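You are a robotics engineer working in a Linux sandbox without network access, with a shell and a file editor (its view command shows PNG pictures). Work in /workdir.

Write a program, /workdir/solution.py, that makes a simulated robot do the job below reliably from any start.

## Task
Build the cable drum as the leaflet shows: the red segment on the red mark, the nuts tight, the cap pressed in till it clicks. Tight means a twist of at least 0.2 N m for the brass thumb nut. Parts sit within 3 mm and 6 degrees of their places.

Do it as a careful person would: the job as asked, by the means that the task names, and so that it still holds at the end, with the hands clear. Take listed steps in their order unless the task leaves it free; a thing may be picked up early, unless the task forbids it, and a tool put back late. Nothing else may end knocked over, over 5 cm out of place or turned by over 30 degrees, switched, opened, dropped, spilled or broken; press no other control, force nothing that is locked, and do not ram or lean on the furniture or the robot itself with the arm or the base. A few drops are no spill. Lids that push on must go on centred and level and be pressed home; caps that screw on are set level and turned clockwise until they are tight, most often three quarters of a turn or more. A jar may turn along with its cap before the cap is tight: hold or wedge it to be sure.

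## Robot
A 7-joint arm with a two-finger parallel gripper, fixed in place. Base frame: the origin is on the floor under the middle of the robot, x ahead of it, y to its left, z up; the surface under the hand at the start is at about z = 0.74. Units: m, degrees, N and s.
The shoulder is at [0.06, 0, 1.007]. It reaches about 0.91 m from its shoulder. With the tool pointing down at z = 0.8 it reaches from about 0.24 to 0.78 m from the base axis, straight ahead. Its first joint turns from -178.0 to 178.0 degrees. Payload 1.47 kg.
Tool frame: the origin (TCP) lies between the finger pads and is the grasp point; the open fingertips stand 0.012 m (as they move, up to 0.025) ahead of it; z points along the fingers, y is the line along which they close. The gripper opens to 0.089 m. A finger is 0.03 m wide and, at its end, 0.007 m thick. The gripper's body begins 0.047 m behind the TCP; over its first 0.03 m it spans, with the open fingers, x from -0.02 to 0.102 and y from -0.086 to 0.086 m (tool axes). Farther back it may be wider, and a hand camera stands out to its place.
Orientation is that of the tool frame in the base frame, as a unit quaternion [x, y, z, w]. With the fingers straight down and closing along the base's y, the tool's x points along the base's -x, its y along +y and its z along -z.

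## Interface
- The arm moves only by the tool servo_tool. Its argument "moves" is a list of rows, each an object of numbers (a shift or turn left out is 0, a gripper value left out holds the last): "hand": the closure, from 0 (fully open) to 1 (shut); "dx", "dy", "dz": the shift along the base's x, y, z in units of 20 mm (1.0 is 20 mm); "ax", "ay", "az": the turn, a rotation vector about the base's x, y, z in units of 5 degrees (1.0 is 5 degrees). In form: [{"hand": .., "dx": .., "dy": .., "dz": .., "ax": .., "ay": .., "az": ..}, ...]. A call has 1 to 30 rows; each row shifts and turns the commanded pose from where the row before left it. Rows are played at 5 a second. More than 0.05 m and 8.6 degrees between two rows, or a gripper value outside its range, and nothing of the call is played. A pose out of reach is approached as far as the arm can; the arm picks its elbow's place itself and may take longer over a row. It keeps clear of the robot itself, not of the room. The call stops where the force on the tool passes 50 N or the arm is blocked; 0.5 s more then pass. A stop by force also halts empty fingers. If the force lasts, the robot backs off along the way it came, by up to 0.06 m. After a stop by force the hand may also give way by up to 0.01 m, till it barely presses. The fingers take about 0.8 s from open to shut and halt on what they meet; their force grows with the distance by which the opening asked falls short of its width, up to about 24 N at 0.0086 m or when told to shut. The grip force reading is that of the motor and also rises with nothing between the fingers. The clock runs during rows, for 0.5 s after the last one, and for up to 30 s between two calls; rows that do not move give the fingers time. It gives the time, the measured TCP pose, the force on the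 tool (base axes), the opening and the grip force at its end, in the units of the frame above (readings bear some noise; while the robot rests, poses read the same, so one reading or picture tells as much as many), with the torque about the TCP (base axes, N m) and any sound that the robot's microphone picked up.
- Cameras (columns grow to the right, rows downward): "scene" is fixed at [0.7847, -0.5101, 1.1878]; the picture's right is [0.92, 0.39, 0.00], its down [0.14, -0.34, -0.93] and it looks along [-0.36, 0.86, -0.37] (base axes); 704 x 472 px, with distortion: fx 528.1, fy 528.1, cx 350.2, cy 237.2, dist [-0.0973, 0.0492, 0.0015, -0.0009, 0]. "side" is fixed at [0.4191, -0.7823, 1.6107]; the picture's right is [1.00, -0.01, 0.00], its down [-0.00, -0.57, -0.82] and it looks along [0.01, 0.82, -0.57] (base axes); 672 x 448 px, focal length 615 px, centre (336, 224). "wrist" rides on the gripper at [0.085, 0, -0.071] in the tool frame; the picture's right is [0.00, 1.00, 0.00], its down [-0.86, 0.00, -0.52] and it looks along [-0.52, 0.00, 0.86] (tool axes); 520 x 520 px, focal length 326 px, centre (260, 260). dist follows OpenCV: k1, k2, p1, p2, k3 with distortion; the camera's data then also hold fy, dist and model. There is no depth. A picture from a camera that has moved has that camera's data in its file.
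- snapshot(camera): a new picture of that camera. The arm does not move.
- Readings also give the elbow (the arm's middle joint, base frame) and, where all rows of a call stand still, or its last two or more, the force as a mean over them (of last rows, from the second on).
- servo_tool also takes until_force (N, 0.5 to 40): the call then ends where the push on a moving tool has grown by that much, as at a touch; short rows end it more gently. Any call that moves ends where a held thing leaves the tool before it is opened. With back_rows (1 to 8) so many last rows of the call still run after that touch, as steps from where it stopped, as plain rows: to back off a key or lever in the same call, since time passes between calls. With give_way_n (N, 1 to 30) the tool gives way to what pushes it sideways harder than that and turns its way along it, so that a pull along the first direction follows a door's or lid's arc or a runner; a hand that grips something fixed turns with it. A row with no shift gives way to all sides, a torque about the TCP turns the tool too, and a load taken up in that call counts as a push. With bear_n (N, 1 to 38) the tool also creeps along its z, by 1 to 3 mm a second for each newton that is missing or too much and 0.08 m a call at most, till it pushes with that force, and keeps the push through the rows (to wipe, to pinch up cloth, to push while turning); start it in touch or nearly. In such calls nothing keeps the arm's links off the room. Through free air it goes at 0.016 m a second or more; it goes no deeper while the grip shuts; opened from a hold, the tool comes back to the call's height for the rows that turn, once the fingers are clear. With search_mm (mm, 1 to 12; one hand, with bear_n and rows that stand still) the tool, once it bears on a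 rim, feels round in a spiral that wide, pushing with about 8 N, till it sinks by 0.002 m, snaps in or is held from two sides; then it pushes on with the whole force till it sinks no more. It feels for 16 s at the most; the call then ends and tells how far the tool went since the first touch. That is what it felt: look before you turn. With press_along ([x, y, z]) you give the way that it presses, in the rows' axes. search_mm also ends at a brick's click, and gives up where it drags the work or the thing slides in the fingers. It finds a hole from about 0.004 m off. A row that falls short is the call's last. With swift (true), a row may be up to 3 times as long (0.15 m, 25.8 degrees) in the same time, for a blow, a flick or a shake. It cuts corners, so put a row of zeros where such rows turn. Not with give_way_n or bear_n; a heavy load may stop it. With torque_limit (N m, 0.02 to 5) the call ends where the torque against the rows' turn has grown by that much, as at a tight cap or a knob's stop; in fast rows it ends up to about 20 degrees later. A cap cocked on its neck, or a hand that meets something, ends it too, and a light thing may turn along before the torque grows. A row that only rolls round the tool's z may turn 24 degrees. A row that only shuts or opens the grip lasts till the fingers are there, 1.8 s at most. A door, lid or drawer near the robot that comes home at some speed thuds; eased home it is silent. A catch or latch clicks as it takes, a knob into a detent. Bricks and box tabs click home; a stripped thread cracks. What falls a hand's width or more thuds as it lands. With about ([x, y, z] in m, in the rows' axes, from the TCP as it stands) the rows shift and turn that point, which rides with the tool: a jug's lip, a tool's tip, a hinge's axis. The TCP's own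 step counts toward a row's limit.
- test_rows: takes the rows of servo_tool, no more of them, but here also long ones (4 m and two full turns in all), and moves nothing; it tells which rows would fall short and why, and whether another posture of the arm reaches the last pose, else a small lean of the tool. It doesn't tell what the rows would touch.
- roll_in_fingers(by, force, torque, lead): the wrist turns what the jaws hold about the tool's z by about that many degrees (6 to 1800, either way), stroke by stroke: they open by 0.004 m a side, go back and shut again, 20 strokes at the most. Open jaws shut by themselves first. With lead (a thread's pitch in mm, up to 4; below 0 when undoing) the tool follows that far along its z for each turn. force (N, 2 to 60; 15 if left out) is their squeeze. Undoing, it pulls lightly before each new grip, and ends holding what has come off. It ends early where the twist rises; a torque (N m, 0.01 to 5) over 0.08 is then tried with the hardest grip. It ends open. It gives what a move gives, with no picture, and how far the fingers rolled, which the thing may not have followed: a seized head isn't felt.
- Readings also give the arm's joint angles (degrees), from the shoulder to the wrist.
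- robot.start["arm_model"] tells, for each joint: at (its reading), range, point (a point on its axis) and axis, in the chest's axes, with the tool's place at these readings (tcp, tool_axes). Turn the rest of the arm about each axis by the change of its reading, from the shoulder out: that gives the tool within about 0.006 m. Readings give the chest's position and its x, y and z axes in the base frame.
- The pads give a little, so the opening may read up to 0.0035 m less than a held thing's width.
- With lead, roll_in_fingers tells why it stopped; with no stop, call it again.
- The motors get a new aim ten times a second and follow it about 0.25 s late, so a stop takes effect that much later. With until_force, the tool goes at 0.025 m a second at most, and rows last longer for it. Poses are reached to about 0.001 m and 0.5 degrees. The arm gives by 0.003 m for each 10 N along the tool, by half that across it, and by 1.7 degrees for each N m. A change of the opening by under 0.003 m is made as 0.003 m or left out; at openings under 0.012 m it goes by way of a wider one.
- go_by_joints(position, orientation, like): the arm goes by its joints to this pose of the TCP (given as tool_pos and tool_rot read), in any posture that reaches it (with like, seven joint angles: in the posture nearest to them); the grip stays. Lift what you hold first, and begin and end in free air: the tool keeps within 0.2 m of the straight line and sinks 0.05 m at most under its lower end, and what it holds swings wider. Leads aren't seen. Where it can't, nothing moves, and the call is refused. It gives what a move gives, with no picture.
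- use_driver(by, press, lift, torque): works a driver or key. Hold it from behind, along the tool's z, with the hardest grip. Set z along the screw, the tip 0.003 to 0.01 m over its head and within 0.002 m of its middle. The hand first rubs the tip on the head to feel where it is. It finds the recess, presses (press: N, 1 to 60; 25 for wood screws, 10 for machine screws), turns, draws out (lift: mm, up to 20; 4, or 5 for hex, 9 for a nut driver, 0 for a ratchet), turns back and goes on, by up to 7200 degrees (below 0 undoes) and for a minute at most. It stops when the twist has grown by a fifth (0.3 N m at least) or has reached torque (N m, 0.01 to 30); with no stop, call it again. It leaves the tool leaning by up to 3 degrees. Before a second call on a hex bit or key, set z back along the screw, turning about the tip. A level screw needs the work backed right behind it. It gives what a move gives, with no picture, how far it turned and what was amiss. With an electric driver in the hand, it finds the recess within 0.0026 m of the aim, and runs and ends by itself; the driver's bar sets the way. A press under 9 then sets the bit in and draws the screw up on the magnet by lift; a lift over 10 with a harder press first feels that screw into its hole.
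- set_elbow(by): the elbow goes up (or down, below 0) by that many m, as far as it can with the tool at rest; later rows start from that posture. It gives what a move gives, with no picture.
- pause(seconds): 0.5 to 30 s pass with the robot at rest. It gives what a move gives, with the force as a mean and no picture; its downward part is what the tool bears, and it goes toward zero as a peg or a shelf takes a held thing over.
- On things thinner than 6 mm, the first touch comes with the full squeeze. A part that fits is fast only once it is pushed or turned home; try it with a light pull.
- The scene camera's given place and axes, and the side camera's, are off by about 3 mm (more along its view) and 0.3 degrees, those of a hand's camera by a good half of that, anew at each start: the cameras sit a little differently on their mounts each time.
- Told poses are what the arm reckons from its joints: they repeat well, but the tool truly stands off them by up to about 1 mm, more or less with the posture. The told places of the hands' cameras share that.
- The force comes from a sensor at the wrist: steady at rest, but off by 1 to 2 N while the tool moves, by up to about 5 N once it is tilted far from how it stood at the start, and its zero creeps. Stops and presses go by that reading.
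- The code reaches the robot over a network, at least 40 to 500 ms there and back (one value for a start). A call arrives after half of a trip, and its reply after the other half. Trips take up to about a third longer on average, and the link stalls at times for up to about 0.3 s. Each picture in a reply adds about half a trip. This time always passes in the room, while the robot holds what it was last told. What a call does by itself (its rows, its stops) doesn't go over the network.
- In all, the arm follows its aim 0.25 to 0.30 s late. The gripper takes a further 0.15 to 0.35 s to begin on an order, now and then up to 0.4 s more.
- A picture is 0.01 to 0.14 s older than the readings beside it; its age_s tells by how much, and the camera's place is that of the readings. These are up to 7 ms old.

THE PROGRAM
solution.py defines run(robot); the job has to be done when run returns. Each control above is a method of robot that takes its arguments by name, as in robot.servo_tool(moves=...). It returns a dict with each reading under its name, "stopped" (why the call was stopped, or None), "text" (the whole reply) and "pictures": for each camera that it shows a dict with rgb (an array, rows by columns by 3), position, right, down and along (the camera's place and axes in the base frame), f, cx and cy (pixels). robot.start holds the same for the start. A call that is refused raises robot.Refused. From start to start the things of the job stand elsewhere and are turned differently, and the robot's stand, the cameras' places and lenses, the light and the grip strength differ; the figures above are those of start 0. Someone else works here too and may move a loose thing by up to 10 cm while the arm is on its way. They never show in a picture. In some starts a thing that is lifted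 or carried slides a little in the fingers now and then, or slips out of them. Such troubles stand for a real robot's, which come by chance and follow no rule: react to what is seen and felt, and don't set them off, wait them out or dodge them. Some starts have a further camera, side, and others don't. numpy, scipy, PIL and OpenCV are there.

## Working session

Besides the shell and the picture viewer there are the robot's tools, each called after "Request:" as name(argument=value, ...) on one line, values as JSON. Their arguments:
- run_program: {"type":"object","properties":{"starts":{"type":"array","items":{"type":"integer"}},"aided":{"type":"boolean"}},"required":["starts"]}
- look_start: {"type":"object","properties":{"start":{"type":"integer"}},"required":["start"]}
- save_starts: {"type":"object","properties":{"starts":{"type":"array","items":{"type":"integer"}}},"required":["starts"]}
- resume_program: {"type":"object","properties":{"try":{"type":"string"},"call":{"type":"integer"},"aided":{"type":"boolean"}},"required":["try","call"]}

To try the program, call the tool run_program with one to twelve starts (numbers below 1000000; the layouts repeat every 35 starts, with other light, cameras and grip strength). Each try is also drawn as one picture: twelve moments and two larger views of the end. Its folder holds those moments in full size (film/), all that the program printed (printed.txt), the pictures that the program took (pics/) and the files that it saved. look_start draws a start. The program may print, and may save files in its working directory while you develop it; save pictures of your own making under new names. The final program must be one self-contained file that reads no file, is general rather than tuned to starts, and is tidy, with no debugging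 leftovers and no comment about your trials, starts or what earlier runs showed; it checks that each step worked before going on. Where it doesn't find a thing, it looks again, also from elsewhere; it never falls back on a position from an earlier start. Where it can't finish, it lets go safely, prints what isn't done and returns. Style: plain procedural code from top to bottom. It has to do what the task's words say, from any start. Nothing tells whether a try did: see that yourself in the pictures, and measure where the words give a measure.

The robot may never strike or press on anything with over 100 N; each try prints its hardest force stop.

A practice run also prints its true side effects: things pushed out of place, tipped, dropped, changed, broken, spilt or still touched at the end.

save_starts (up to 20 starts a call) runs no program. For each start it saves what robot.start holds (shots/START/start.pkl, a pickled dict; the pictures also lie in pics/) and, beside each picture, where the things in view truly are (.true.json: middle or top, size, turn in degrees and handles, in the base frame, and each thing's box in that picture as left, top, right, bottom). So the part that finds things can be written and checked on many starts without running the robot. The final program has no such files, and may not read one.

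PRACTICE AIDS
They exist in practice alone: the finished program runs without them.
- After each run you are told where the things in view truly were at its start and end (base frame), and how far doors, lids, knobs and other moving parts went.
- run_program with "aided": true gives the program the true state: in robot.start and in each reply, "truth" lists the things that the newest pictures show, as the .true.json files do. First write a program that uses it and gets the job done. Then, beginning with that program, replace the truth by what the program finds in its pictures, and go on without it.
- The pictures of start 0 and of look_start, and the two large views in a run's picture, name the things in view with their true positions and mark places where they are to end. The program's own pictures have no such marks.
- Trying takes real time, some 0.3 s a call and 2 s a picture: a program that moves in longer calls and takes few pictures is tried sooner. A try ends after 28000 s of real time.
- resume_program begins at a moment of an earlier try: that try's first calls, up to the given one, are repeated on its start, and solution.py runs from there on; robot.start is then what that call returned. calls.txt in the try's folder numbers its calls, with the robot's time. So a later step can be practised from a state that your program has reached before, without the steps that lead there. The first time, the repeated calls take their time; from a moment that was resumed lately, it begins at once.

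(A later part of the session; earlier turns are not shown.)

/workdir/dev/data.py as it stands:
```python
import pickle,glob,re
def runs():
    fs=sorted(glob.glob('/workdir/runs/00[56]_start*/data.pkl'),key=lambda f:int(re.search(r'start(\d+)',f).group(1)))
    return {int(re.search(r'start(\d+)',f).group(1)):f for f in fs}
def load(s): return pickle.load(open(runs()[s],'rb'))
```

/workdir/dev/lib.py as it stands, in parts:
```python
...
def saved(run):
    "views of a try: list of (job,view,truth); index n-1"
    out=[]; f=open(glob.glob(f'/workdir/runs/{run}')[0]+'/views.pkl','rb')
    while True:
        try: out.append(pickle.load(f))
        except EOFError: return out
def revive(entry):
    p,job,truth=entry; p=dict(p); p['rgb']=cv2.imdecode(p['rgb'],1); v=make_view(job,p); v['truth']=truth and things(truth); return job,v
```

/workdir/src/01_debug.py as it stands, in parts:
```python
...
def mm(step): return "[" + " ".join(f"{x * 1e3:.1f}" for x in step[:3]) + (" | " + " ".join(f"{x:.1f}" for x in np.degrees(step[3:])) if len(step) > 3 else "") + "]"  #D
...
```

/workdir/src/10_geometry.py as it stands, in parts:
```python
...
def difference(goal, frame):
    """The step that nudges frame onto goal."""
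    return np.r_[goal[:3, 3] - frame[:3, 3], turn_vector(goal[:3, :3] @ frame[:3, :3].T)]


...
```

```bash
cd /workdir && cat src/60_grasps.py src/70_handling.py
```

```text
# ---------------------------------------------------------------- planning grasps

def symmetries(kind):
    """The turns that leave a part as it is."""
    spins = [about(Z, angle) for angle in range(0, 360, 15)] if kind in ROUND else [np.eye(3)]
    flips = [np.eye(3), about(Y, 180)] if kind in (*SEGMENTS, "sleeve") else [np.eye(3)]
    return np.array([pose(rotation=spin @ flip) for flip in flips for spin in spins])


def squared_up(kind, frame):
    """The same pose of a round part, spun so that its x axis is level."""
    axis = frame[:3, 2]
    if kind not in ROUND or abs(axis[2]) > 0.999:
        return frame
    level = unit(np.cross(Z, axis))
    return pose(frame[:3, 3], np.c_[level, np.cross(axis, level), axis])


def make_hold(frame, width, tilt, aside, depth, cost):
    """Fingers that close along a frame's y on its origin, which lies aside of their middle and behind their tips."""
    tool = frame @ pose(rotation=tool_rotation(0, tilt)) @ pose((-aside, 0, depth - fingertip(width)))
    return {"tool": tool, "width": width, "tilt": tilt, "aside": aside, "cost": cost}


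def round_holds(width, low, high, tilts):
    """Holds across a cylinder, rated by how much of its length the pads touch."""
    holds, heights = [], np.arange(low, high, 0.0005)
    for tilt in tilts:
        for aside, depth in itertools.product((0,) if tilt % 180 == 0 else (-0.01, -0.005, 0, 0.005, 0.01), np.arange(-0.008, 0.0081, 0.002)):
            hold = make_hold(pose((0, 0, (low + high) / 2)), width, tilt, aside, depth, 0)
            x, _, z = apply(inverse(hold["tool"]), heights[:, None] * Z).T
            touch = ((abs(x) < 0.015) & (z < fingertip(width))).sum() * 0.0005
            if touch >= 0.0055:
                holds.append(dict(hold, cost=max(min(0.016, high - low) - touch, 0) * 120 + abs(aside) * 30 + abs(depth - 0.004) * 20))
    return holds


def end_holds(length, middle):
    """Holds of a round part by its two end faces."""
    frame = pose((0, 0, middle), about(X, 90))
    return [make_hold(frame, length, 0, 0, depth, 1.5 - depth * 60) for depth in (0.003, 0.0055, 0.008)]


def segment_holds():
    """Holds across the rim of a segment, and across its flat faces for one that lies on its side."""
    holds = []
    for angle, side, tilt, depth in itertools.product((0, -8, 8, -14, 14), (0, 180), (0, -12, 12, -25, 25, 38), (0.005, 0, -0.004)):
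        frame = pose((0, -RIM_RADIUS, 0), about(Z, angle)) @ pose((0, RIM_RADIUS - 0.0008, 0), about(Z, side))
        holds.append(make_hold(frame, 0.0236, tilt, 0, depth, abs(angle) / 16 + abs(tilt) / 30 + (0.005 - depth) * 100))
    for over, tilt, depth in itertools.product((-90, 90), (0, -15, 15, -30, 30, 45), (0.004, 0, -0.003)):
        frame = pose((0, -0.001, 0), about(X, over))
        holds.append(make_hold(frame, 0.024, tilt, 0, depth, 1 + abs(tilt) / 40 + (0.004 - depth) * 80))
    return holds


HOLDS = {
    "red": segment_holds(),
    "white": segment_holds(),
    "sleeve": round_holds(0.016, -0.012, 0.012, range(-90, 91, 10)) + end_holds(0.024, 0),
    "nut": round_holds(0.0254, -0.002, 0.008, range(-180, 180, 10)) + end_holds(0.016, 0),
    "pin": round_holds(0.018, -0.0075, 0.0075, range(-180, 180, 10)),
    "cap": round_holds(0.032, -0.005, 0.005, range(-180, 180, 10)) + end_holds(0.02, -0.005),
    "cheek": [make_hold(pose((0, 0, 0.0075), about(Z, spin)), 0.0456, tilt, 0, 0.0055 - 0.015 * abs(np.sin(np.radians(tilt))), abs(tilt) / 12)
              for spin in range(0, 360, 15) for tilt in (0, -8, 8, -15, 15)],
}
PICK_GAPS, RELEASE_GAP = (0.016, 0.008), 0.007


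def hand_corners(opening):
    """A few outermost points of the hand, for a first quick test of room."""
    corners = np.vstack([skin(solid, 1) for solid in finger_solids(opening)[:4] + finger_solids(opening)[-2:] + HAND_BODY])
    return np.c_[corners, np.full(len(corners), 0.0005)]


def rough_costs(job, tools, width, solids):
    """A first cost of many tool poses: the arm's strain and the lean of the hand, infinite where it cannot be."""
    cost = np.where(tools[:, 2, 2] < -0.3, 1 + tools[:, 2, 2] + 2 * tools[:, 2, 1] ** 2, np.inf)
    usable = np.flatnonzero(np.isfinite(cost))
    for first in range(0, len(usable), 2000):
        batch = usable[first:first + 2000]
        batch = batch[clearance(tools[batch], hand_corners(width + RELEASE_GAP), np.zeros((len(batch), 0, 3)), solids) >= 0]
        free = cost[batch]
        cost[usable[first:first + 2000]] = np.inf
        if len(batch):
            cost[batch] = free + strain(*solve_arm(job, tools[batch])[:2])
    return cost


def approach_pose(tool):
    return tool @ pose((0, 0, -0.04))


def hand_cost(job, tool, width, gap, solids):
    """The cost of coming to a pose with open fingers, closing them there, and going up with a load, or the reverse."""
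    way = [tool, tool @ pose((0, 0, -0.015)), approach_pose(tool)]
    opened = rate_poses(job, way, hand_spheres(width + gap), solids).max()
    if np.isinf(opened):
        return opened
    return max(opened, rate_poses(job, [tool, shifted(tool, Z * 0.015), shifted(tool, Z * 0.035)], hand_spheres(width), solids).max())


def best_of(job, tools, costs, width, gaps, solids):
    """Of tool poses with rough costs, the cheapest that passes the full test, as (cost, index, gap)."""
    best = (np.inf, None, None)
    for index in np.argsort(costs)[:6]:
        for rank, gap in enumerate(gaps):
            if costs[index] + 0.5 * rank < best[0]:
                best = min(best, (costs[index] + 0.5 * rank + hand_cost(job, tools[index], width, gap, solids), index, gap), key=lambda entry: entry[0])
    return best


def plan_move(job, part, goals, holds):
    """The best way to take a part and bring it to one of the goals, given as (pose, cost); None if there is none."""
    kind, solids = part["kind"], obstacles(job, part)
    sources = squared_up(kind, part["pose"]) @ symmetries(kind)
    targets = np.concatenate([goal @ symmetries(kind) for goal, _ in goals])
    target_costs = np.repeat([cost for _, cost in goals], len(sources))
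    tools, options = np.array([hold["tool"] for hold in holds]), []
    for width in {hold["width"] for hold in holds}:
        group = np.flatnonzero([hold["width"] == width for hold in holds])
        picks = rough_costs(job, (sources[None] @ tools[group, None]).reshape(-1, 4, 4), width, solids).reshape(len(group), -1)
        group, picks = group[np.isfinite(picks.min(1))], picks[np.isfinite(picks.min(1))]
        places = rough_costs(job, (targets[None] @ tools[group, None]).reshape(-1, 4, 4), width, solids).reshape(len(group), len(targets))
        options += [(holds[index], pick, place + target_costs) for index, pick, place in zip(group, picks, places)]
    options.sort(key=lambda option: option[0]["cost"] + option[1].min() + option[2].min())
    plans = []
    for hold, picks, places in options[:60]:
        if len(plans) >= 5 or np.isinf(places.min()):
            break
        pick_cost, source, gap = best_of(job, sources @ hold["tool"], picks, hold["width"], PICK_GAPS, solids)
        if np.isfinite(pick_cost):
            place_cost, target, _ = best_of(job, targets @ hold["tool"], places, hold["width"], (RELEASE_GAP,), solids)
            if np.isfinite(place_cost):
                plans.append({"cost": hold["cost"] + pick_cost + place_cost, "hold": hold, "gap": gap,
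                              "source": sources[source], "target": targets[target]})
    return min(plans, key=lambda plan: plan["cost"], default=None)


def plan_placing(job, goals):
    """The best of the goals for the part as it sits in the hand, as the part's pose; None if there is none."""
    turns, solids, width = symmetries(job["held"]["kind"]), obstacles(job), round(job["reading"]["opening"], 3)
    targets = np.concatenate([goal @ turns for goal, _ in goals])
    tools = targets @ inverse(job["grip"])
    costs = rough_costs(job, tools, width, solids) + np.repeat([cost for _, cost in goals], len(turns))
    costs += [angle_between(tool[:3, 0], tool_pose(job)[:3, 0]) / 400 for tool in tools]
    cost, index, _ = best_of(job, tools, costs, width, (RELEASE_GAP,), solids)
    return targets[index] if np.isfinite(cost) else None


def free_spots(job, part, room):
    """A few places on the board or the table with room around them and within easy reach."""
    cells = CELLS[::4, ::4].reshape(-1, 3)
    points = apply(job["kit"], cells)
    board, table = (flat_distance("box", solid[1], *(cells - solid[3][:3, 3])[:, :2].T) for solid in (BOARD, TABLE))
    points[:, 2] = job["kit"][2, 3] + np.where(board < 0, 0, TABLE_TOP)
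    space = np.min([distance(solid, points + Z * 0.012) for solid in obstacles(job, part) if solid[1] not in (BOARD[1], TABLE[1])], 0)
    reach = norm((points - job["arm"]["shoulder"])[:, :2], axis=1)
    cost = abs(reach - 0.48) * 6 + np.maximum(room + 0.04 - space, 0) * 30 + norm(points - part["pose"][:3, 3], axis=1)
    cost[(space < room) | (abs(board) < room * 0.7) | (table > -room - 0.015)] = np.inf
    spots = []
    while len(spots) < 4 and np.isfinite(cost.min()):
        spots.append((points[cost.argmin()], cost.min() * 0.3))
        cost[norm(points - spots[-1][0], axis=1) < 0.07] = np.inf
    return spots


def resting_goals(job, part, rotations):
    """Goals that set a part down at free spots in the given rotations, or let it go just over them."""
    goals = []
    for spot, cost in free_spots(job, part, 0.055 if part["kind"] in SEGMENTS else 0.028):
        for rotation, gap in itertools.product(rotations, (0, 0.003)):
            lowest = (MODELS[part["kind"]]["edges"][:, :3] @ rotation[2]).min()
            goals.append((pose(spot + Z * (gap - lowest), rotation), cost + gap * 200))
    return goals


# ---------------------------------------------------------------- taking and setting down

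def look_around(job, target, away, without=None):
    """Two views of a point: from above, and from the side."""
    outward = unit((target - job["arm"]["shoulder"]) * [1, 1, 0])
    set_hand(job, OPEN)
    return (look(job, target, away, Z, outward, without)
            + look(job, target, away, unit(Z + 0.7 * np.cross(outward, Z)), about(Z, -50) @ outward, without))


def inspect(job, part):
    """Looks closely at a loose part and what lies around it; tells whether it is there, with its pose renewed."""
    kind, blockers = part["kind"], obstacles(job, part)
    views = look_around(job, part["pose"][:3, 3], {"cheek": 0.26, "red": 0.19, "white": 0.19}.get(kind, 0.15), part)
    if not views:
        return False
    if kind == "cheek":
        frame = fit(views, MODELS[kind], part["pose"], blockers, (12, 8, 5, 3, 2, 2), LEANING)
        score = edge_quality(views, MODELS[kind], frame, blockers)
    else:
        score, frame = search_part(job, views, kind, part["pose"], blockers, (0, 0.012, 0.024))
    log(" inspect", kind, [v["n"] for v in views], round(score, 2), where(job, frame), "moved", mm(frame[:3, 3] - part["pose"][:3, 3]))  #D
    there = score > FAIR_FIT and (kind == "cheek" or not overlaps(job, kind, frame, part))
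    if there:
        part["pose"] = frame
    else:
        job["decoys"].append((kind, part["pose"][:3, 3]))
        forget(job, part)
    keep_track(job, views)
    return there and any(other is part for other in job["parts"])


def take(job, part, plan):
    """Grips a part as planned, after a last look at it, and lifts it; tells whether it is in the hand."""
    kind, hold, blockers = part["kind"], plan["hold"], obstacles(job, part)
    set_hand(job, hold["width"] + plan["gap"])
    if not travel(job, approach_pose(plan["source"] @ hold["tool"])):
        return False
    view = take_view(job)
    frame = fit([view], MODELS[kind], plan["source"], blockers, (5, 3, 2), (0.001, 0.001, 0.0001, 0.002, 0.002, 0.01))
    score = edge_quality([view], MODELS[kind], frame, blockers)
    log(" last look", view["n"], round(score, 2), mm(difference(frame, plan["source"])))  #D
    if score < (0.25 if kind in ROUND else 0.4):
        return False
    goal = frame @ hold["tool"]
    arrived = glide(job, goal @ pose((0, 0, -0.004)), 0.004, 0, until_force=6) and glide(job, goal, 0.002, 1, until_force=6)
    if not arrived and norm(difference(goal, tool_pose(job))[:3]) > 0.003:
        log(" blocked", mm(difference(goal, tool_pose(job))))  #D
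        glide(job, approach_pose(goal))
        return False
    set_hand(job, 0)
    log(" gripped", job["reading"]["opening"], mm(difference(goal, tool_pose(job))), job["reading"]["wrist_force"])  #D
    job["held"], job["grip"] = part, inverse(tool_pose(job)) @ frame
    job["grip"][1, 3] = inverse(hold["tool"])[1, 3]
    if abs(job["reading"]["opening"] - hold["width"]) > 0.003:
        let_go(job, hold["width"])
        return False
    glide(job, shifted(tool_pose(job), Z * 0.035), 0.012)
    return not has_dropped(job)


def let_go(job, width):
    """Opens the fingers a little and draws them back."""
    job["held"]["pose"], job["held"] = tool_pose(job) @ job["grip"], None
    set_hand(job, width + RELEASE_GAP)
    glide(job, approach_pose(tool_pose(job)), 0.008)


def recover_dropped(job):
    """Searches for the part that has left the fingers, first where it fell."""
    log(" DROPPED", where(job, tool_pose(job)))  #D
    spot = (tool_pose(job) @ job["grip"])[:3, 3]
    forget(job, job["held"])
    job["held"], spot[2] = None, job["kit"][2, 3] + 0.02
    glide(job, raised(job, tool_pose(job), 0.16))
    keep_track(job, look_around(job, spot, 0.26))


def measure_grip(job, view):
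    """Renews where the part sits between the fingers, where it may have slid; tells whether that was found."""
    kind, blockers, tool = job["held"]["kind"], obstacles(job), view["tool"]
    shape, expected, axes = MODELS[kind], view["tool"] @ job["grip"], view["tool"][:3, :3]
    frame = fit([view], shape, expected, blockers, (5, 3, 2, 2), (0.001, 0.001, 0.0002, 0.005, 0.01, 0.005), axes)
    score = edge_quality([view], shape, frame, blockers)
    log("  grip", view["n"], round(score, 2), mm(difference(inverse(tool) @ frame, job["grip"])))  #D
    if score < 0.6:
        places = expected[:3, 3] + SQUARE[:, [0, 2, 1]] @ axes.T * 0.01
        ranked = rank_poses(job, [view], kind, [(about(axes[:, 1], angle) @ expected[:3, :3], places) for angle in range(-30, 31, 4)])
        for other in ranked[:4] + [expected]:
            other = fit([view], shape, other, blockers, (9, 6, 4, 3, 2, 2), (0.004, 0.001, 0.004, 0.02, 0.1, 0.02), axes)
            other_score = edge_quality([view], shape, other, blockers)
            if other_score > score + 0.08:
                score, frame = other_score, other
                log("  slid", view["n"], round(score, 2), mm(difference(inverse(tool) @ frame, job["grip"])))  #D
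    if score > 0.3:
        job["grip"] = inverse(tool) @ frame
    return score > 0.3


def tool_for(job, target):
    """The tool pose that puts the held part at a pose, leaving a round part's spin as it falls."""
    if job["held"]["kind"] in ROUND:
        held = tool_pose(job) @ job["grip"]
        target = pose(target[:3, 3], swing(held[:3, 2], target[:3, 2]) @ held[:3, :3])
    return target @ inverse(job["grip"])


def carry(job, goals, level):
    """Brings the held part to a level over the best of the goals and measures its grip; gives that goal and the view."""
    for _ in range(3):
        target = plan_placing(job, goals)
        if target is None or not travel(job, shifted(target, Z * max(level - target[2, 3], 0.015)) @ inverse(job["grip"])) or has_dropped(job):
            log("  carry failed", target is None)  #D
            break
        view, before = take_view(job), job["grip"]
        if not measure_grip(job, view):
            break
        change = difference(job["grip"], before)
        if norm(change[:3]) < 0.003 and norm(change[3:]) < 0.06:
            return target, view
    return None, None


def set_down(job, goals):
    """Carries the held part to one of the places of rest and leaves it there; tells whether it got there."""
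    target, _ = carry(job, goals, 0)
    if target is None:
        return False
    glide(job, tool_for(job, target), 0.003, 1, until_force=5)
    if not has_dropped(job):
        let_go(job, job["reading"]["opening"])
    return not job["held"]


def resting_ways(kind):
    """Sets of rotations in which a part may be set down, the most useful first."""
    yaws = range(0, 360, 30)
    if kind in SEGMENTS:
        return [[about(Z, yaw) @ about(X, tilt) for yaw in yaws for tilt in tilts] for tilts in ((0,), (-40, 40))]
    return [[np.eye(3)], [about(Z, yaw) @ about(X, 90) for yaw in yaws]][kind == "pin":]


def move_aside(job, part):
    """Brings a part that cannot be built in as it lies to a free spot, upright or a step nearer to that."""
    for rotations in resting_ways(part["kind"]):
        goals = resting_goals(job, part, rotations)
        plan = plan_move(job, part, goals, HOLDS[part["kind"]])
        log(" aside plan", plan and (round(plan["cost"], 2), {k: v for k, v in plan["hold"].items() if k != "tool"}, where(job, plan["target"])))  #D
        if plan:
            return take(job, part, plan) and set_down(job, goals)
    return False


def empty_hand(job):
    """Leaves the hand empty after a step that went wrong, with every part's place known."""
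    for rotations in resting_ways(job["held"]["kind"]) if job["held"] else []:
        if job["held"] and not has_dropped(job):
            set_down(job, resting_goals(job, job["held"], rotations))
    if job["held"] and not has_dropped(job):
        glide(job, shifted(tool_pose(job), -Z * 0.25), 0.004, until_force=5)
    if has_dropped(job):
        recover_dropped(job)
    elif job["held"]:
        let_go(job, job["reading"]["opening"])
```

```bash
cd /workdir && cat src/80_job.py; cat dev/lib.py dev/v.py dev/build.sh
```

```text
# ---------------------------------------------------------------- building

SEATS = ([("red", pose(polar(RIM_RADIUS, RED_SLOT, RIM_TOP - 0.012), about(Z, RED_SLOT - 90)))]
         + [("white", pose(polar(RIM_RADIUS, slot, RIM_TOP - 0.012), about(Z, slot - 90))) for slot in WHITE_SLOTS]
         + [("sleeve", pose(stud + Z * (RIM_TOP - 0.012))) for stud in STUDS] + [("cheek", pose(Z * CHEEK_TOP))]
         + [("nut", pose(stud + Z * (CHEEK_TOP + 0.008))) for stud in STUDS]
         + [("pin", pose(ANCHOR + Z * (CHEEK_TOP + 0.0075))), ("cap", pose(Z * (TUBE_TOP + 0.005)))])
ENTRY = {"red": 0.024, "white": 0.024, "sleeve": 0.046, "cheek": 0.0305, "nut": 0.017, "pin": 0.026, "cap": 0.01}


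def seen_kit(job, view):
    """The kit's pose as this view shows it, which takes out the arm's own error at this posture."""
    covers = [solid for part in job["parts"] if part["built"] for solid in placed(MODELS[part["kind"]]["solids"], part["pose"])]
    if job["held"]:
        covers += placed(MODELS[job["held"]["kind"]]["solids"], view["tool"] @ job["grip"])
    return fit([view], HUB, job["kit"], covers, (4, 3, 2), (0.0003, 0.0003, 0.00005, 1e-4, 1e-4, 0.001))


def lower_in(job, target, view):
    """Lowers the held part onto its pins, stud or hole, trying anew when it lands on a rim; gives the goal reached."""
    kind = job["held"]["kind"]
    for attempt in range(6):
        seat = seen_kit(job, view) @ inverse(job["kit"]) @ target
        goal = tool_for(job, seat)
        top = tool_pose(job)[2, 3] - goal[2, 3]
        glide(job, shifted(goal, Z * top), 0.004, 0)
        end = {"nut": 0.012}.get(kind, -0.002)
        follow(job, [shifted(goal, Z * height) for height in np.linspace(top, end, int((top - end) / 0.0025) + 2)], 1, until_force=7)
        left = tool_pose(job)[2, 3] - goal[2, 3]
        log("  lowered", mm(difference(seat, target)[:3]), mm(difference(tool_pose(job), goal)), job["reading"]["wrist_force"])  #D
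        if has_dropped(job):
            break
        if left < {"nut": 0.03, "cap": 0.009}.get(kind, 0.003):
            return goal
        glide(job, shifted(goal, Z * top), 0.006)
        view = take_view(job)
        if has_dropped(job) or not measure_grip(job, view):
            break
    return None


def is_seated(job, part, seat):
    """Looks whether the part just let go sits in its seat."""
    view, kind, blockers = take_view(job), part["kind"], obstacles(job, part)
    frame = fit([view], MODELS[kind], seat, blockers, (4, 3, 2), (0.001, 0.001, 0.0003, 0.005, 0.005, 0.01))
    score = edge_quality([view], MODELS[kind], frame, blockers)
    log("  seated", view["n"], round(score, 2), mm(difference(frame, seat)))  #D
    return score > 0.3 and norm((frame - seat)[:3, 3]) < 0.002


def seat_goals(kind, seat):
    """A sleeve may also be let go part of the way down its stud."""
    return [(shifted(seat, Z * height), height * 50) for height in ((0, 0.012, 0.024) if kind == "sleeve" else (0,))]


def build_in(job, seat):
    """Carries the held part to its seat and puts it home."""
    part, kind = job["held"], job["held"]["kind"]
    goals = seat_goals(kind, seat)
    target, view = carry(job, goals, seat[2, 3] + ENTRY[kind] + 0.005)
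    goal = None if target is None else lower_in(job, target, view)
    if goal is None:
        return False
    width = job["reading"]["opening"]
    if kind == "nut":
        for _ in range(3):
            r = command(job, "roll_in_fingers", by=1800, force=20, torque=0.3, lead=1.25)
            log(r["text"], mm(difference(tool_pose(job), goal)))
            take_view(job)
    if kind == "cap":
        r = command(job, "servo_tool", moves=[{}] * 12, bear_n=36)
        log(r["text"], mm(difference(tool_pose(job), goal)))
    let_go(job, width)
    if is_seated(job, part, seat) or kind in ("nut", "cap"):
        part["pose"], part["built"] = seat, True
    return part["built"]


def fitting_holds(kind):
    """The holds with which a part can be built in."""
    upright = [hold for hold in HOLDS[kind] if abs(hold["tool"][2, 1]) < 0.1]
    return [hold for hold in upright if hold["tilt"] == 0] if kind in ("nut", "cap") else upright


def do_step(job, kind, seat):
    for attempt in range(8):
        loose = [part for part in job["parts"] if part["kind"] == kind and not part["built"]]
        if not loose:
            take_stock(job)
            continue
        part = min(loose, key=lambda part: part["tries"])
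        part["tries"] += 1
        if not inspect(job, part):
            continue
        plan = plan_move(job, part, seat_goals(kind, seat), fitting_holds(kind))
        log(" plan", plan and (round(plan["cost"], 2), [v for k, v in plan["hold"].items() if k != "tool"], where(job, plan["target"] @ plan["hold"]["tool"])))  #D
        if plan is None:
            part["tries"] -= move_aside(job, part)
        elif take(job, part, plan) and build_in(job, seat):
            return True
        empty_hand(job)
    return False


def locate_kit(job):
    start = job["robot"].start
    job["kit"], _ = guess_kit([make_view(job, picture) for picture in start["pictures"].values()])
    job["parts"] = [{"kind": "cheek", "pose": job["kit"] @ CHEEK_REST, "built": False, "tries": 0}]
    hub, (right, back, _) = apply(job["kit"], Z * 0.04), job["kit"][:3, :3].T
    views = look(job, hub, 0.27, Z, back)
    job["kit"] = fit(views, LAYOUT, job["kit"], [], (20, 14, 8, 5, 3), (0.01, 0.01, 0.001, 1e-4, 1e-4, 0.1))
    for away, wish, heading in ((0.2, right + 1.5 * Z, right), (0.17, back + 3 * Z, back), (0.2, 1.5 * Z - right, -right)):
        views += look(job, hub, away, wish, heading)
    score = calibrate(job, views)
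    log("kit", round(score, 2), job["kit"][:3, 3] * 1e3, mm(difference(job["mount"], np.eye(4))))  #D
    job["parts"][0]["pose"] = job["kit"] @ CHEEK_REST
    measure_wood(job, views)
    return score > 0.5


def run(robot):
    LOG["file"] = open("log.txt", "w")  #D
    start = robot.start
    job = {"robot": robot, "reading": start, "arm": arm_sizes(start), "parts": [], "held": None, "mount": np.eye(4), "decoys": []}
    job["camera_on_tool"] = inverse(tool_pose(job)) @ camera_pose(start["pictures"]["wrist"])
    if not locate_kit(job):
        return
    take_stock(job)
    for kind, seat in SEATS:
        log("STEP", kind, round(time.process_time()))  #D
        if not do_step(job, kind, job["kit"] @ seat):
            print("Not done:", kind)
            break
    glide(job, raised(job, tool_pose(job), 0.2))
import glob,sys,os,pickle,time
sys.path.insert(0,'/workdir/dev')
for _f in sorted(glob.glob('/workdir/src/*.py')): exec(compile(open(_f).read(),_f,'exec'))
import data as DATA
np.set_printoptions(precision=3,suppress=True,linewidth=200)
B45=about(Z,-45)
KIND={'red rim segment':'red','white rim segment':'white','spacer sleeve':'sleeve','brass thumb nut':'nut','anchor pin':'pin','shaft cap':'cap','top drum cheek':'cheek'}
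def things(t): return t['things'] if isinstance(t,dict) else t
def offline(s):
    "job and views from collected data"
    D=DATA.load(s); st=pickle.load(open(f'/workdir/shots/{s}/start.pkl','rb'))
    job=dict(robot=None,reading=st,arm=arm_sizes(st),parts=[],held=None,mount=np.eye(4))
    job['camera_on_tool']=inverse(tool_pose(job))@camera_pose(st['pictures']['wrist'])
    from truth import truth
    ch=[t for t in truth(s) if t['name']=='top drum cheek'][0]
    job['kit']=pose(np.r_[ch['centre'][:2],.7533]-B45@[.255,0,0],B45)
    V=[]
    for d in D:
        job['reading']=d['reading']; v=make_view(job,d['pic']); v['tag']=d['tag']; v['truth']=things(d['truth']); V.append(v)
    return job,V,st
def draw(view,items,margin=25,size=300,blockers=[]):
    "crop around the models, edges drawn"
    P=[project(view,seen_edges(view,sh,fr,blockers)[0]) for sh,fr in items]
    c=project(view,np.array([fr[:3,3] for _,fr in items])); A=np.vstack(P+[c]); mid=(A.min(0)+A.max(0))/2; half=(A.max(0)-A.min(0)).max()/2+margin; k=size/(2*half)
    M=np.array([[k,0,size/2-k*mid[0]],[0,k,size/2-k*mid[1]]]); im=cv2.warpAffine(view['image'][...,::-1].astype(np.uint8),M,(size,size),flags=cv2.INTER_CUBIC)
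    for p in np.vstack(P): 
        q=np.round(M@[*p,1]).astype(int)
        if (q>0).all() and (q<size-1).all(): im[q[1]-(size>250):q[1]+1,q[0]-(size>250):q[0]+1]=(0,255,0)
    return im
def sheet(ims,cols,name='a'):
    ims=list(ims)
    while len(ims)%cols: ims.append(ims[0]*0)
    cv2.imwrite(f'/workdir/view/{name}.png',np.vstack([np.hstack(ims[k:k+cols]) for k in range(0,len(ims),cols)]))
def saved(run):
    "views of a try: list of (job,view,truth); index n-1"
    out=[]; f=open(glob.glob(f'/workdir/runs/{run}')[0]+'/views.pkl','rb')
    while True:
        try: out.append(pickle.load(f))
        except EOFError: return out
def revive(entry):
    p,job,truth=entry; p=dict(p); p['rgb']=cv2.imdecode(p['rgb'],1); v=make_view(job,p); v['truth']=truth and things(truth); return job,v
#!/usr/bin/env python3
# v.py run n n n ... [-s size] [-c cols] [-z]: saved wrist views with the believed parts drawn (-z: zoom on the TCP)
exec(open('/workdir/dev/lib.py').read())
A=sys.argv[2:]; size=380; cols=4; zoom='-z' in A; raw='-r' in A; A=[a for a in A if a not in('-z','-r')]
if '-s' in A: i=A.index('-s'); size=int(A[i+1]); del A[i:i+2]
if '-c' in A: i=A.index('-c'); cols=int(A[i+1]); del A[i:i+2]
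ims=[]; run=sys.argv[1]; S=saved(run)
for a in A:
    if '_' in a: S=saved(a); continue
    job,v=revive(S[int(a)-1]); k=size/(260 if zoom else 520); o=np.array([130,190]) if zoom else np.zeros(2)
    im=cv2.warpAffine(v['image'][...,::-1].astype(np.uint8),np.c_[np.eye(2)*k,-o*k+(k-1)/2],(size,size),flags=cv2.INTER_CUBIC)
    for p in [] if raw else job['parts']:
        fr=v['tool']@job['grip'] if p is job['held'] else p['pose']
        for q in ((project(v,seen_edges(v,MODELS[p['kind']],fr,obstacles(job,p))[0])-o+.5)*k-.5).round().astype(int):
            if (q>=0).all() and (q<size).all(): im[q[1],q[0]]=(255,0,255) if p is job['held'] else (0,255,0)
    cv2.putText(im,a,(3,16),0,.6,(0,255,255),2); ims.append(im)
sheet(ims,min(cols,len(ims)))
#!/bin/bash
# build.sh [extra.py]: concatenates src/*.py (and an experiment whose run() overrides) into solution.py
cd /workdir; cat src/*.py $@ > solution.py; python3 -m py_compile solution.py
```

```bash
cd /workdir && n=$(grep -n "STEP nut" runs/009_start6/log.txt | head -1 | cut -d: -f1); tail -n +$n runs/009_start6/log.txt | cut -c1-260 | grep -v "^[0-9]* *\(view\|keep\)" | tail -n 75
```

```text
mean force: [-0.91, 0.7, 0.02]
torque: [-0.09, -0.16, 0.01]
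opening: 0.038
grasp_force: 0.1
joint angles: [43.3, 21.7, -6.0, 107.4, 3.1, 51.1, 156.5]
elbow: [0.178, 0.104, 1.26]
chest position: [0.0, -0.0001, 1.0072]
chest axes: [[1.0, 0.0, 0.0], [0.0, 1.0, 0.0], [0.0, 0.0, 1.0]]
fingers rolled: 990.0
strokes: 7 [-0.7 -0.4 9.8 | 0.4 0.3 -90.8]
1209       call 301 roll_in_fingers {'by': 1800, 'force': 20, 'torque': 0.3, 'lead': 1.25} F [-0.9, 0.8, 0.1] {'fingers rolled': 900.0, 'strokes': 6}
1209 t: 1208.7
tool_pos: [0.4912, 0.3377, 0.8539]
tool_rot: [-0.495, 0.869, 0.005, 0.002]
wrist_force: [-0.9, 0.8, 0.1]
mean force: [-0.91, 0.8, 0.04]
torque: [-0.1, -0.14, 0.0]
opening: 0.038
grasp_force: 0.0
joint angles: [45.0, 21.9, -7.8, 108.0, 4.5, 50.0, 155.5]
elbow: [0.1771, 0.1059, 1.2589]
chest position: [0.0, -0.0001, 1.0072]
chest axes: [[1.0, 0.0, 0.0], [0.0, 1.0, 0.0], [0.0, 0.0, 1.0]]
fingers rolled: 900.0
strokes: 6 [-0.2 0.5 6.6 | 1.0 0.5 -90.8]
1255       call 303 roll_in_fingers {'by': 1800, 'force': 20, 'torque': 0.3, 'lead': 1.25} F [-0.9, 0.6, 0.0] {'stopped': 'the twist at the wrist rose to the torque asked for', 'fingers rolled': 363.0, 'strokes': 5}
1255 t: 1255.3
tool_pos: [0.4911, 0.3374, 0.8527]
tool_rot: [0.953, 0.302, -0.005, -0.003]
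wrist_force: [-0.9, 0.6, 0.0]
mean force: [-0.96, 0.65, 0.02]
torque: [-0.09, -0.15, 0.01]
opening: 0.038
grasp_force: 0.1
joint angles: [23.6, 23.0, 15.8, 107.2, -7.2, 51.1, 7.6]
elbow: [0.2022, 0.0779, 1.2571]
chest position: [0.0, -0.0001, 1.0072]
chest axes: [[1.0, 0.0, 0.0], [0.0, 1.0, 0.0], [0.0, 0.0, 1.0]]
fingers rolled: 363.0
strokes: 5
stopped: the twist at the wrist rose to the torque asked for [-0.3 0.2 5.4 | 0.6 1.0 65.1]
1260   seated 90 0.74 [0.6 0.5 -0.1 | -0.0 0.0 0.0]
1260 STEP pin 63
1274  inspect pin [91, 92] 0.67 [334.7 -138.5 33.6] tilt 0 yaw 45 moved [0.2 -0.2 0.0]
1274  plan (np.float64(0.76), [0.018, 0, 0, np.float64(0.7)], '[0.0 -83.0 94.6] tilt 180 yaw 0')
1283  last look 93 0.61 [-0.6 -0.5 0.0 | 0.0 -0.0 -0.0]
1290  gripped 0.0176 [0.4 0.1 0.4 | 0.1 -0.3 -0.1] [-0.8, 0.6, 0.0]
1297   grip 94 0.36 [-0.8 0.1 -0.0 | -0.0 -0.1 0.0]
1304   lowered [0.0 0.1 0.0] [-0.6 0.1 -2.7 | -0.1 0.2 0.0] [-3.3, -0.4, 1.0]
1307   seated 95 0.67 [0.9 0.1 -0.1 | 0.0 0.0 -0.0]
1307 STEP cap 66
1320  inspect cap [96, 97] 0.8 [267.8 -142.3 14.8] tilt 0 yaw 45 moved [0.2 0.2 -0.3]
1320  plan (np.float64(0.7), [0.032, 0, 0, np.float64(0.4599999999999999)], '[-0.0 0.0 117.2] tilt 180 yaw 0')
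1326  last look 98 0.75 [0.4 -0.3 -0.0 | -0.0 -0.0 0.0]
1333  gripped 0.0309 [-0.3 0.9 -0.1 | -0.0 -0.0 -0.1] [-0.9, 0.6, -0.3]
1340   grip 99 0.51 [-0.1 -0.4 0.0 | -0.0 0.1 0.0]
1340   slid 99 0.63 [-0.8 -0.1 3.7 | 0.0 -27.8 0.0]
1344   grip 100 0.72 [0.0 0.4 0.0 | 0.0 -0.0 0.0]
1348       call 344   F [-1.5, 0.2, -0.1] {'stopped': "row 8: touch; the commanded pose now lies on the row's line, as far along as the tool got", 'stopped in row 8': "the force on the tool changed by as much as was asked; the commanded pose now lies on the ro
1348   lowered [0.1 0.0 -0.0] [-0.4 0.3 4.9 | -0.4 0.0 -0.0] [-1.5, 0.2, -0.1]
1352       call 345  {'bear_n': 36} F [-25.9, -7.9, 31.3] {}
1352 t: 1351.5
tool_pos: [0.5363, 0.3563, 0.8754]
tool_rot: [0.938, -0.247, 0.234, 0.062]
wrist_force: [-25.9, -7.9, 31.3]
mean force: [-22.24, -6.79, 25.98]
torque: [-0.37, 0.15, -0.16]
opening: 0.0315
grasp_force: 27.8
joint angles: [55.7, 25.7, -12.7, 103.7, -29.8, 47.3, 93.9]
elbow: [0.167, 0.137, 1.2491]
joints allow a turn about the tool's z of: [130.0, -280.0]
chest position: [-0.0011, -0.0006, 1.007]
chest axes: [[1.0, 0.0, 0.0012], [0.0, 1.0, 0.0006], [-0.0012, -0.0006, 1.0]] [2.2 -0.5 2.8 | -0.1 -0.2 0.1]
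1356   seated 101 0.74 [0.3 0.6 0.0 | 0.0 -0.0 -0.0]
```

```bash
cd /workdir && grep -n "roll_in\|stopped:.*twist\|^strokes\|STEP nut" runs/009_start6/log.txt | cut -c1-200; python3 dev/v.py 009_start6 98 99 100 101 -s 400 -c 4 -z; ls runs/009_start6 runs/009_start6/film
```

```text
126:578 STEP nut 56
133:677       call 249 roll_in_fingers {'by': 1800, 'force': 20, 'torque': 0.3, 'lead': 1.25} F [-0.6, 0.5, 0.0] {'fingers rolled': 970.0, 'strokes': 6}
147:strokes: 6 [-0.3 1.3 8.0 | -0.4 0.0 -70.7]
148:739       call 251 roll_in_fingers {'by': 1800, 'force': 20, 'torque': 0.3, 'lead': 1.25} F [-0.5, 0.7, -0.1] {'fingers rolled': 900.0, 'strokes': 6}
162:strokes: 6 [-0.5 0.7 4.9 | -0.3 0.8 -71.2]
163:784       call 253 roll_in_fingers {'by': 1800, 'force': 20, 'torque': 0.3, 'lead': 1.25} F [-0.3, 0.6, -0.2] {'stopped': 'the twist at the wrist rose to the torque asked for', 'fingers rolled': 3
177:strokes: 5
178:stopped: the twist at the wrist rose to the torque asked for [-0.9 0.6 3.9 | 0.4 0.5 88.4]
180:789 STEP nut 58
187:890       call 274 roll_in_fingers {'by': 1800, 'force': 20, 'torque': 0.3, 'lead': 1.25} F [-0.4, 0.5, -0.2] {'fingers rolled': 1120.0, 'strokes': 7}
201:strokes: 7 [-0.4 0.0 8.1 | 0.9 0.2 139.1]
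202:953       call 276 roll_in_fingers {'by': 1800, 'force': 20, 'torque': 0.3, 'lead': 1.25} F [-0.5, 0.5, -0.1] {'fingers rolled': 900.0, 'strokes': 6}
216:strokes: 6 [0.1 -0.2 4.9 | 0.9 -0.7 138.6]
217:1043       call 278 roll_in_fingers {'by': 1800, 'force': 20, 'torque': 0.3, 'lead': 1.25} F [0.4, -1.3, -1.0] {'fingers rolled': 773.0, 'strokes': 9}
231:strokes: 9 [0.2 -0.7 2.4 | -0.1 0.8 -38.1]
233:1048 STEP nut 60
240:1146       call 299 roll_in_fingers {'by': 1800, 'force': 20, 'torque': 0.3, 'lead': 1.25} F [-1.0, 0.7, 0.0] {'fingers rolled': 990.0, 'strokes': 7}
254:strokes: 7 [-0.7 -0.4 9.8 | 0.4 0.3 -90.8]
255:1209       call 301 roll_in_fingers {'by': 1800, 'force': 20, 'torque': 0.3, 'lead': 1.25} F [-0.9, 0.8, 0.1] {'fingers rolled': 900.0, 'strokes': 6}
269:strokes: 6 [-0.2 0.5 6.6 | 1.0 0.5 -90.8]
270:1255       call 303 roll_in_fingers {'by': 1800, 'force': 20, 'torque': 0.3, 'lead': 1.25} F [-0.9, 0.6, 0.0] {'stopped': 'the twist at the wrist rose to the torque asked for', 'fingers rolled': 3
284:strokes: 5
285:stopped: the twist at the wrist rose to the torque asked for [-0.3 0.2 5.4 | 0.6 1.0 65.1]
runs/009_start6:
calls.txt
film
film.png
log.txt
pics
printed.txt
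solution.py
views.pkl

runs/009_start6/film:
00_0s.png
01_37s.png
02_102s.png
03_128s.png
04_184s.png
05_257s.png
06_360s.png
07_497s.png
08_784s.png
09_953s.png
10_1209s.png
11_1359s.png
```

View /workdir/view/a.png

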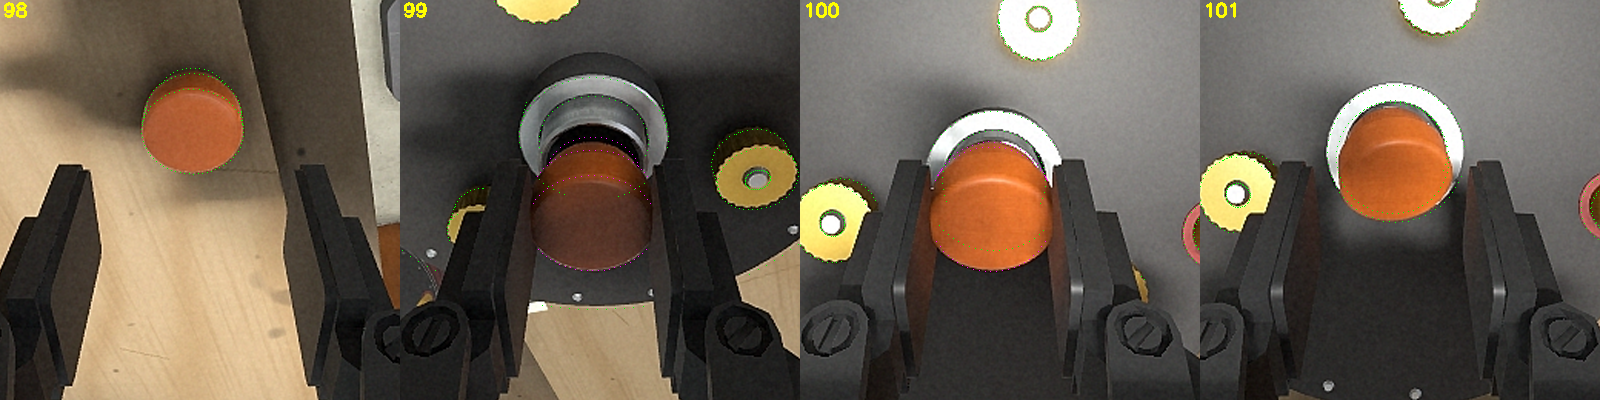

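View /workdir/runs/009_start6/film.png

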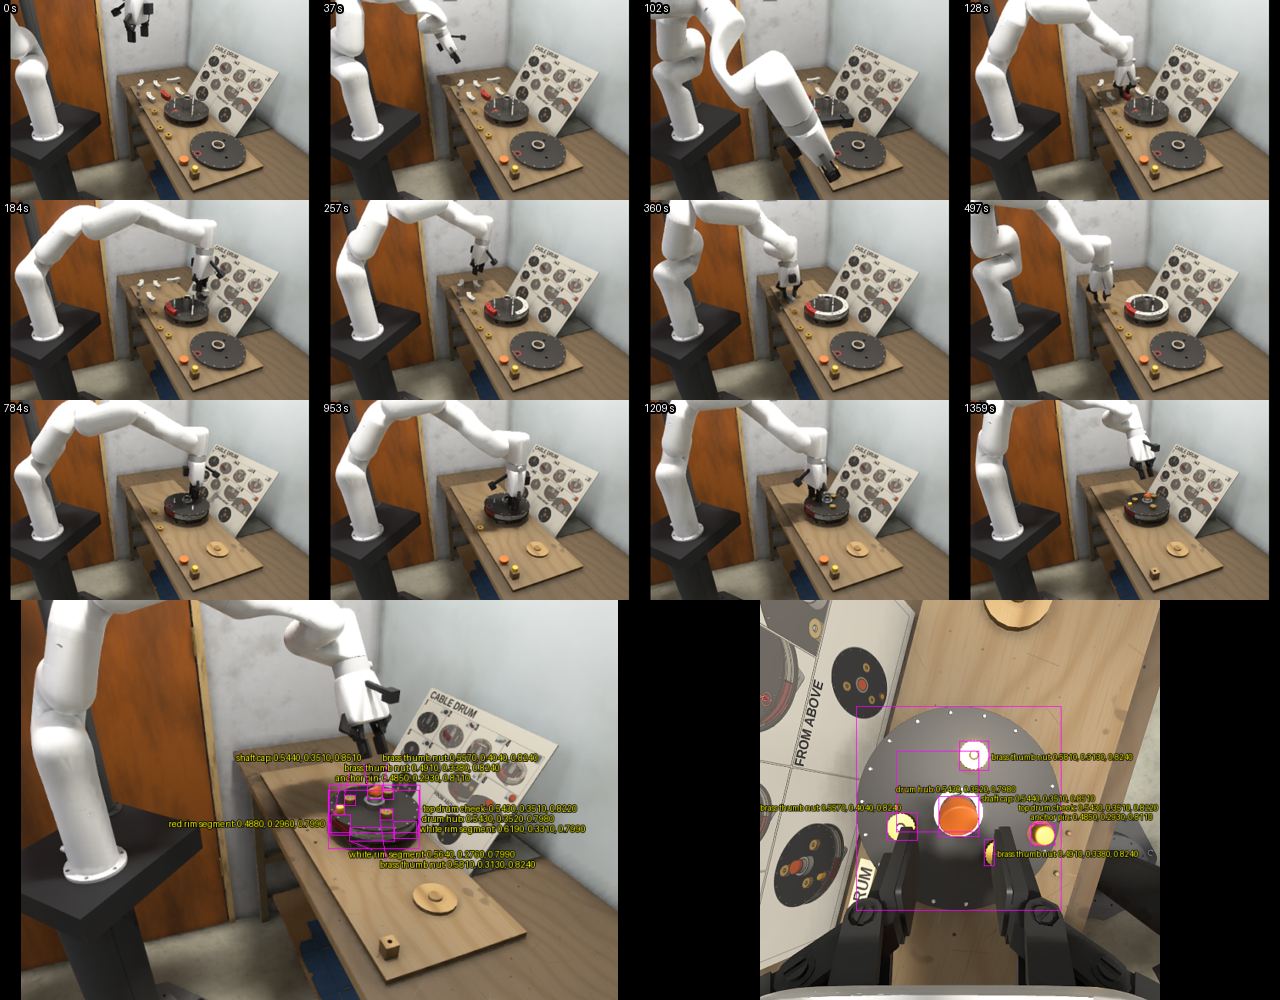

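```bash
cd /workdir && python3 - <<'E'
exec(open('dev/lib.py').read())
S=saved('009_start6')
for n in (98,99,100,101):
    job,v=revive(S[n-1])
    for t in v['truth']:
        if t['name'] in('shaft cap',): print(n,{k:x for k,x in t.items() if k not in('box','name')})
    print(mm(difference(job['grip'],np.eye(4))), job['reading']['opening'])
job,v=revive(S[-1])
for t in v['truth']: print({k:x for k,x in t.items() if k not in('box',)})
E
python3 dev/v.py 009_start6 96 97 98 99 100 101 -s 520 -c 3 -z -r
```

```text
98 {'centre': [0.631, 0.061, 0.763], 'size': [0.032, 0.032, 0.02], 'yaw': 131.0, 'tilt': 0, 'foot_top_z': [0.753, 0.773]}
[-0.2 0.1 22.6 | -179.9 -0.2 0.4] 0.0481
99 {'centre': [0.543, 0.352, 0.858], 'size': [0.032, 0.032, 0.02], 'yaw': 131.0, 'tilt': 0, 'foot_top_z': [0.848, 0.868]}
[-1.0 -0.0 22.8 | 180.0 0.1 -0.0] 0.0309
100 {'centre': [0.544, 0.351, 0.862], 'size': [0.032, 0.032, 0.02], 'yaw': 163.0, 'tilt': 28, 'foot_top_z': [0.844, 0.88]}
[-1.8 -0.1 26.5 | 174.7 0.2 43.2] 0.0309
101 {'centre': [0.544, 0.351, 0.851], 'size': [0.032, 0.032, 0.02], 'yaw': 163.0, 'tilt': 34, 'foot_top_z': [0.834, 0.868]}
[-1.8 0.3 26.5 | 174.7 0.2 43.2] 0.0376
{'name': 'red rim segment', 'centre': [0.488, 0.296, 0.799], 'size': [0.092, 0.031, 0.024], 'yaw': -45.0, 'tilt': 0, 'foot_top_z': [0.787, 0.811]}
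{'name': 'white rim segment', 'centre': [0.523, 0.427, 0.799], 'size': [0.092, 0.031, 0.024], 'yaw': -165.0, 'tilt': 0, 'foot_top_z': [0.787, 0.811]}
{'name': 'white rim segment', 'centre': [0.599, 0.407, 0.799], 'size': [0.092, 0.031, 0.024], 'yaw': 135.0, 'tilt': 0, 'foot_top_z': [0.787, 0.811]}
{'name': 'white rim segment', 'centre': [0.619, 0.331, 0.799], 'size': [0.092, 0.031, 0.024], 'yaw': 75.0, 'tilt': 0, 'foot_top_z': [0.787, 0.811]}
{'name': 'white rim segment', 'centre': [0.468, 0.372, 0.799], 'size': [0.092, 0.031, 0.024], 'yaw': -105.0, 'tilt': 0, 'foot_top_z': [0.787, 0.811]}
{'name': 'white rim segment', 'centre': [0.564, 0.276, 0.799], 'size': [0.092, 0.031, 0.024], 'yaw': 15.0, 'tilt': 0, 'foot_top_z': [0.787, 0.811]}
{'name': 'top drum cheek', 'centre': [0.543, 0.351, 0.822], 'size': [0.2, 0.2, 0.02], 'yaw': -45.0, 'tilt': 0, 'foot_top_z': [0.812, 0.832]}
{'name': 'spacer sleeve', 'centre': [0.557, 0.404, 0.8], 'size': [0.016, 0.016, 0.024], 'yaw': -93.0, 'tilt': 0, 'foot_top_z': [0.787, 0.812]}
{'name': 'spacer sleeve', 'centre': [0.491, 0.338, 0.8], 'size': [0.016, 0.016, 0.024], 'yaw': 164.0, 'tilt': 0, 'foot_top_z': [0.787, 0.812]}
{'name': 'spacer sleeve', 'centre': [0.582, 0.313, 0.8], 'size': [0.016, 0.016, 0.024], 'yaw': 116.0, 'tilt': 0, 'foot_top_z': [0.787, 0.812]}
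{'name': 'anchor pin', 'centre': [0.485, 0.293, 0.811], 'size': [0.018, 0.018, 0.041], 'yaw': -44.0, 'tilt': 0, 'foot_top_z': [0.791, 0.832]}
{'name': 'brass thumb nut', 'centre': [0.491, 0.338, 0.824], 'size': [0.026, 0.026, 0.016], 'yaw': -155.0, 'tilt': 0, 'foot_top_z': [0.816, 0.832]}
{'name': 'brass thumb nut', 'centre': [0.557, 0.404, 0.824], 'size': [0.026, 0.026, 0.016], 'yaw': -132.0, 'tilt': 0, 'foot_top_z': [0.816, 0.832]}
{'name': 'brass thumb nut', 'centre': [0.581, 0.313, 0.824], 'size': [0.026, 0.026, 0.016], 'yaw': -158.0, 'tilt': 0, 'foot_top_z': [0.816, 0.832]}
{'name': 'shaft cap', 'centre': [0.544, 0.351, 0.851], 'size': [0.032, 0.032, 0.02], 'yaw': 163.0, 'tilt': 34, 'foot_top_z': [0.834, 0.868]}
{'name': 'drum hub', 'centre': [0.543, 0.352, 0.798], 'size': [0.2, 0.2, 0.09], 'yaw': -45.0, 'tilt': 0, 'foot_top_z': [0.753, 0.843]}
```

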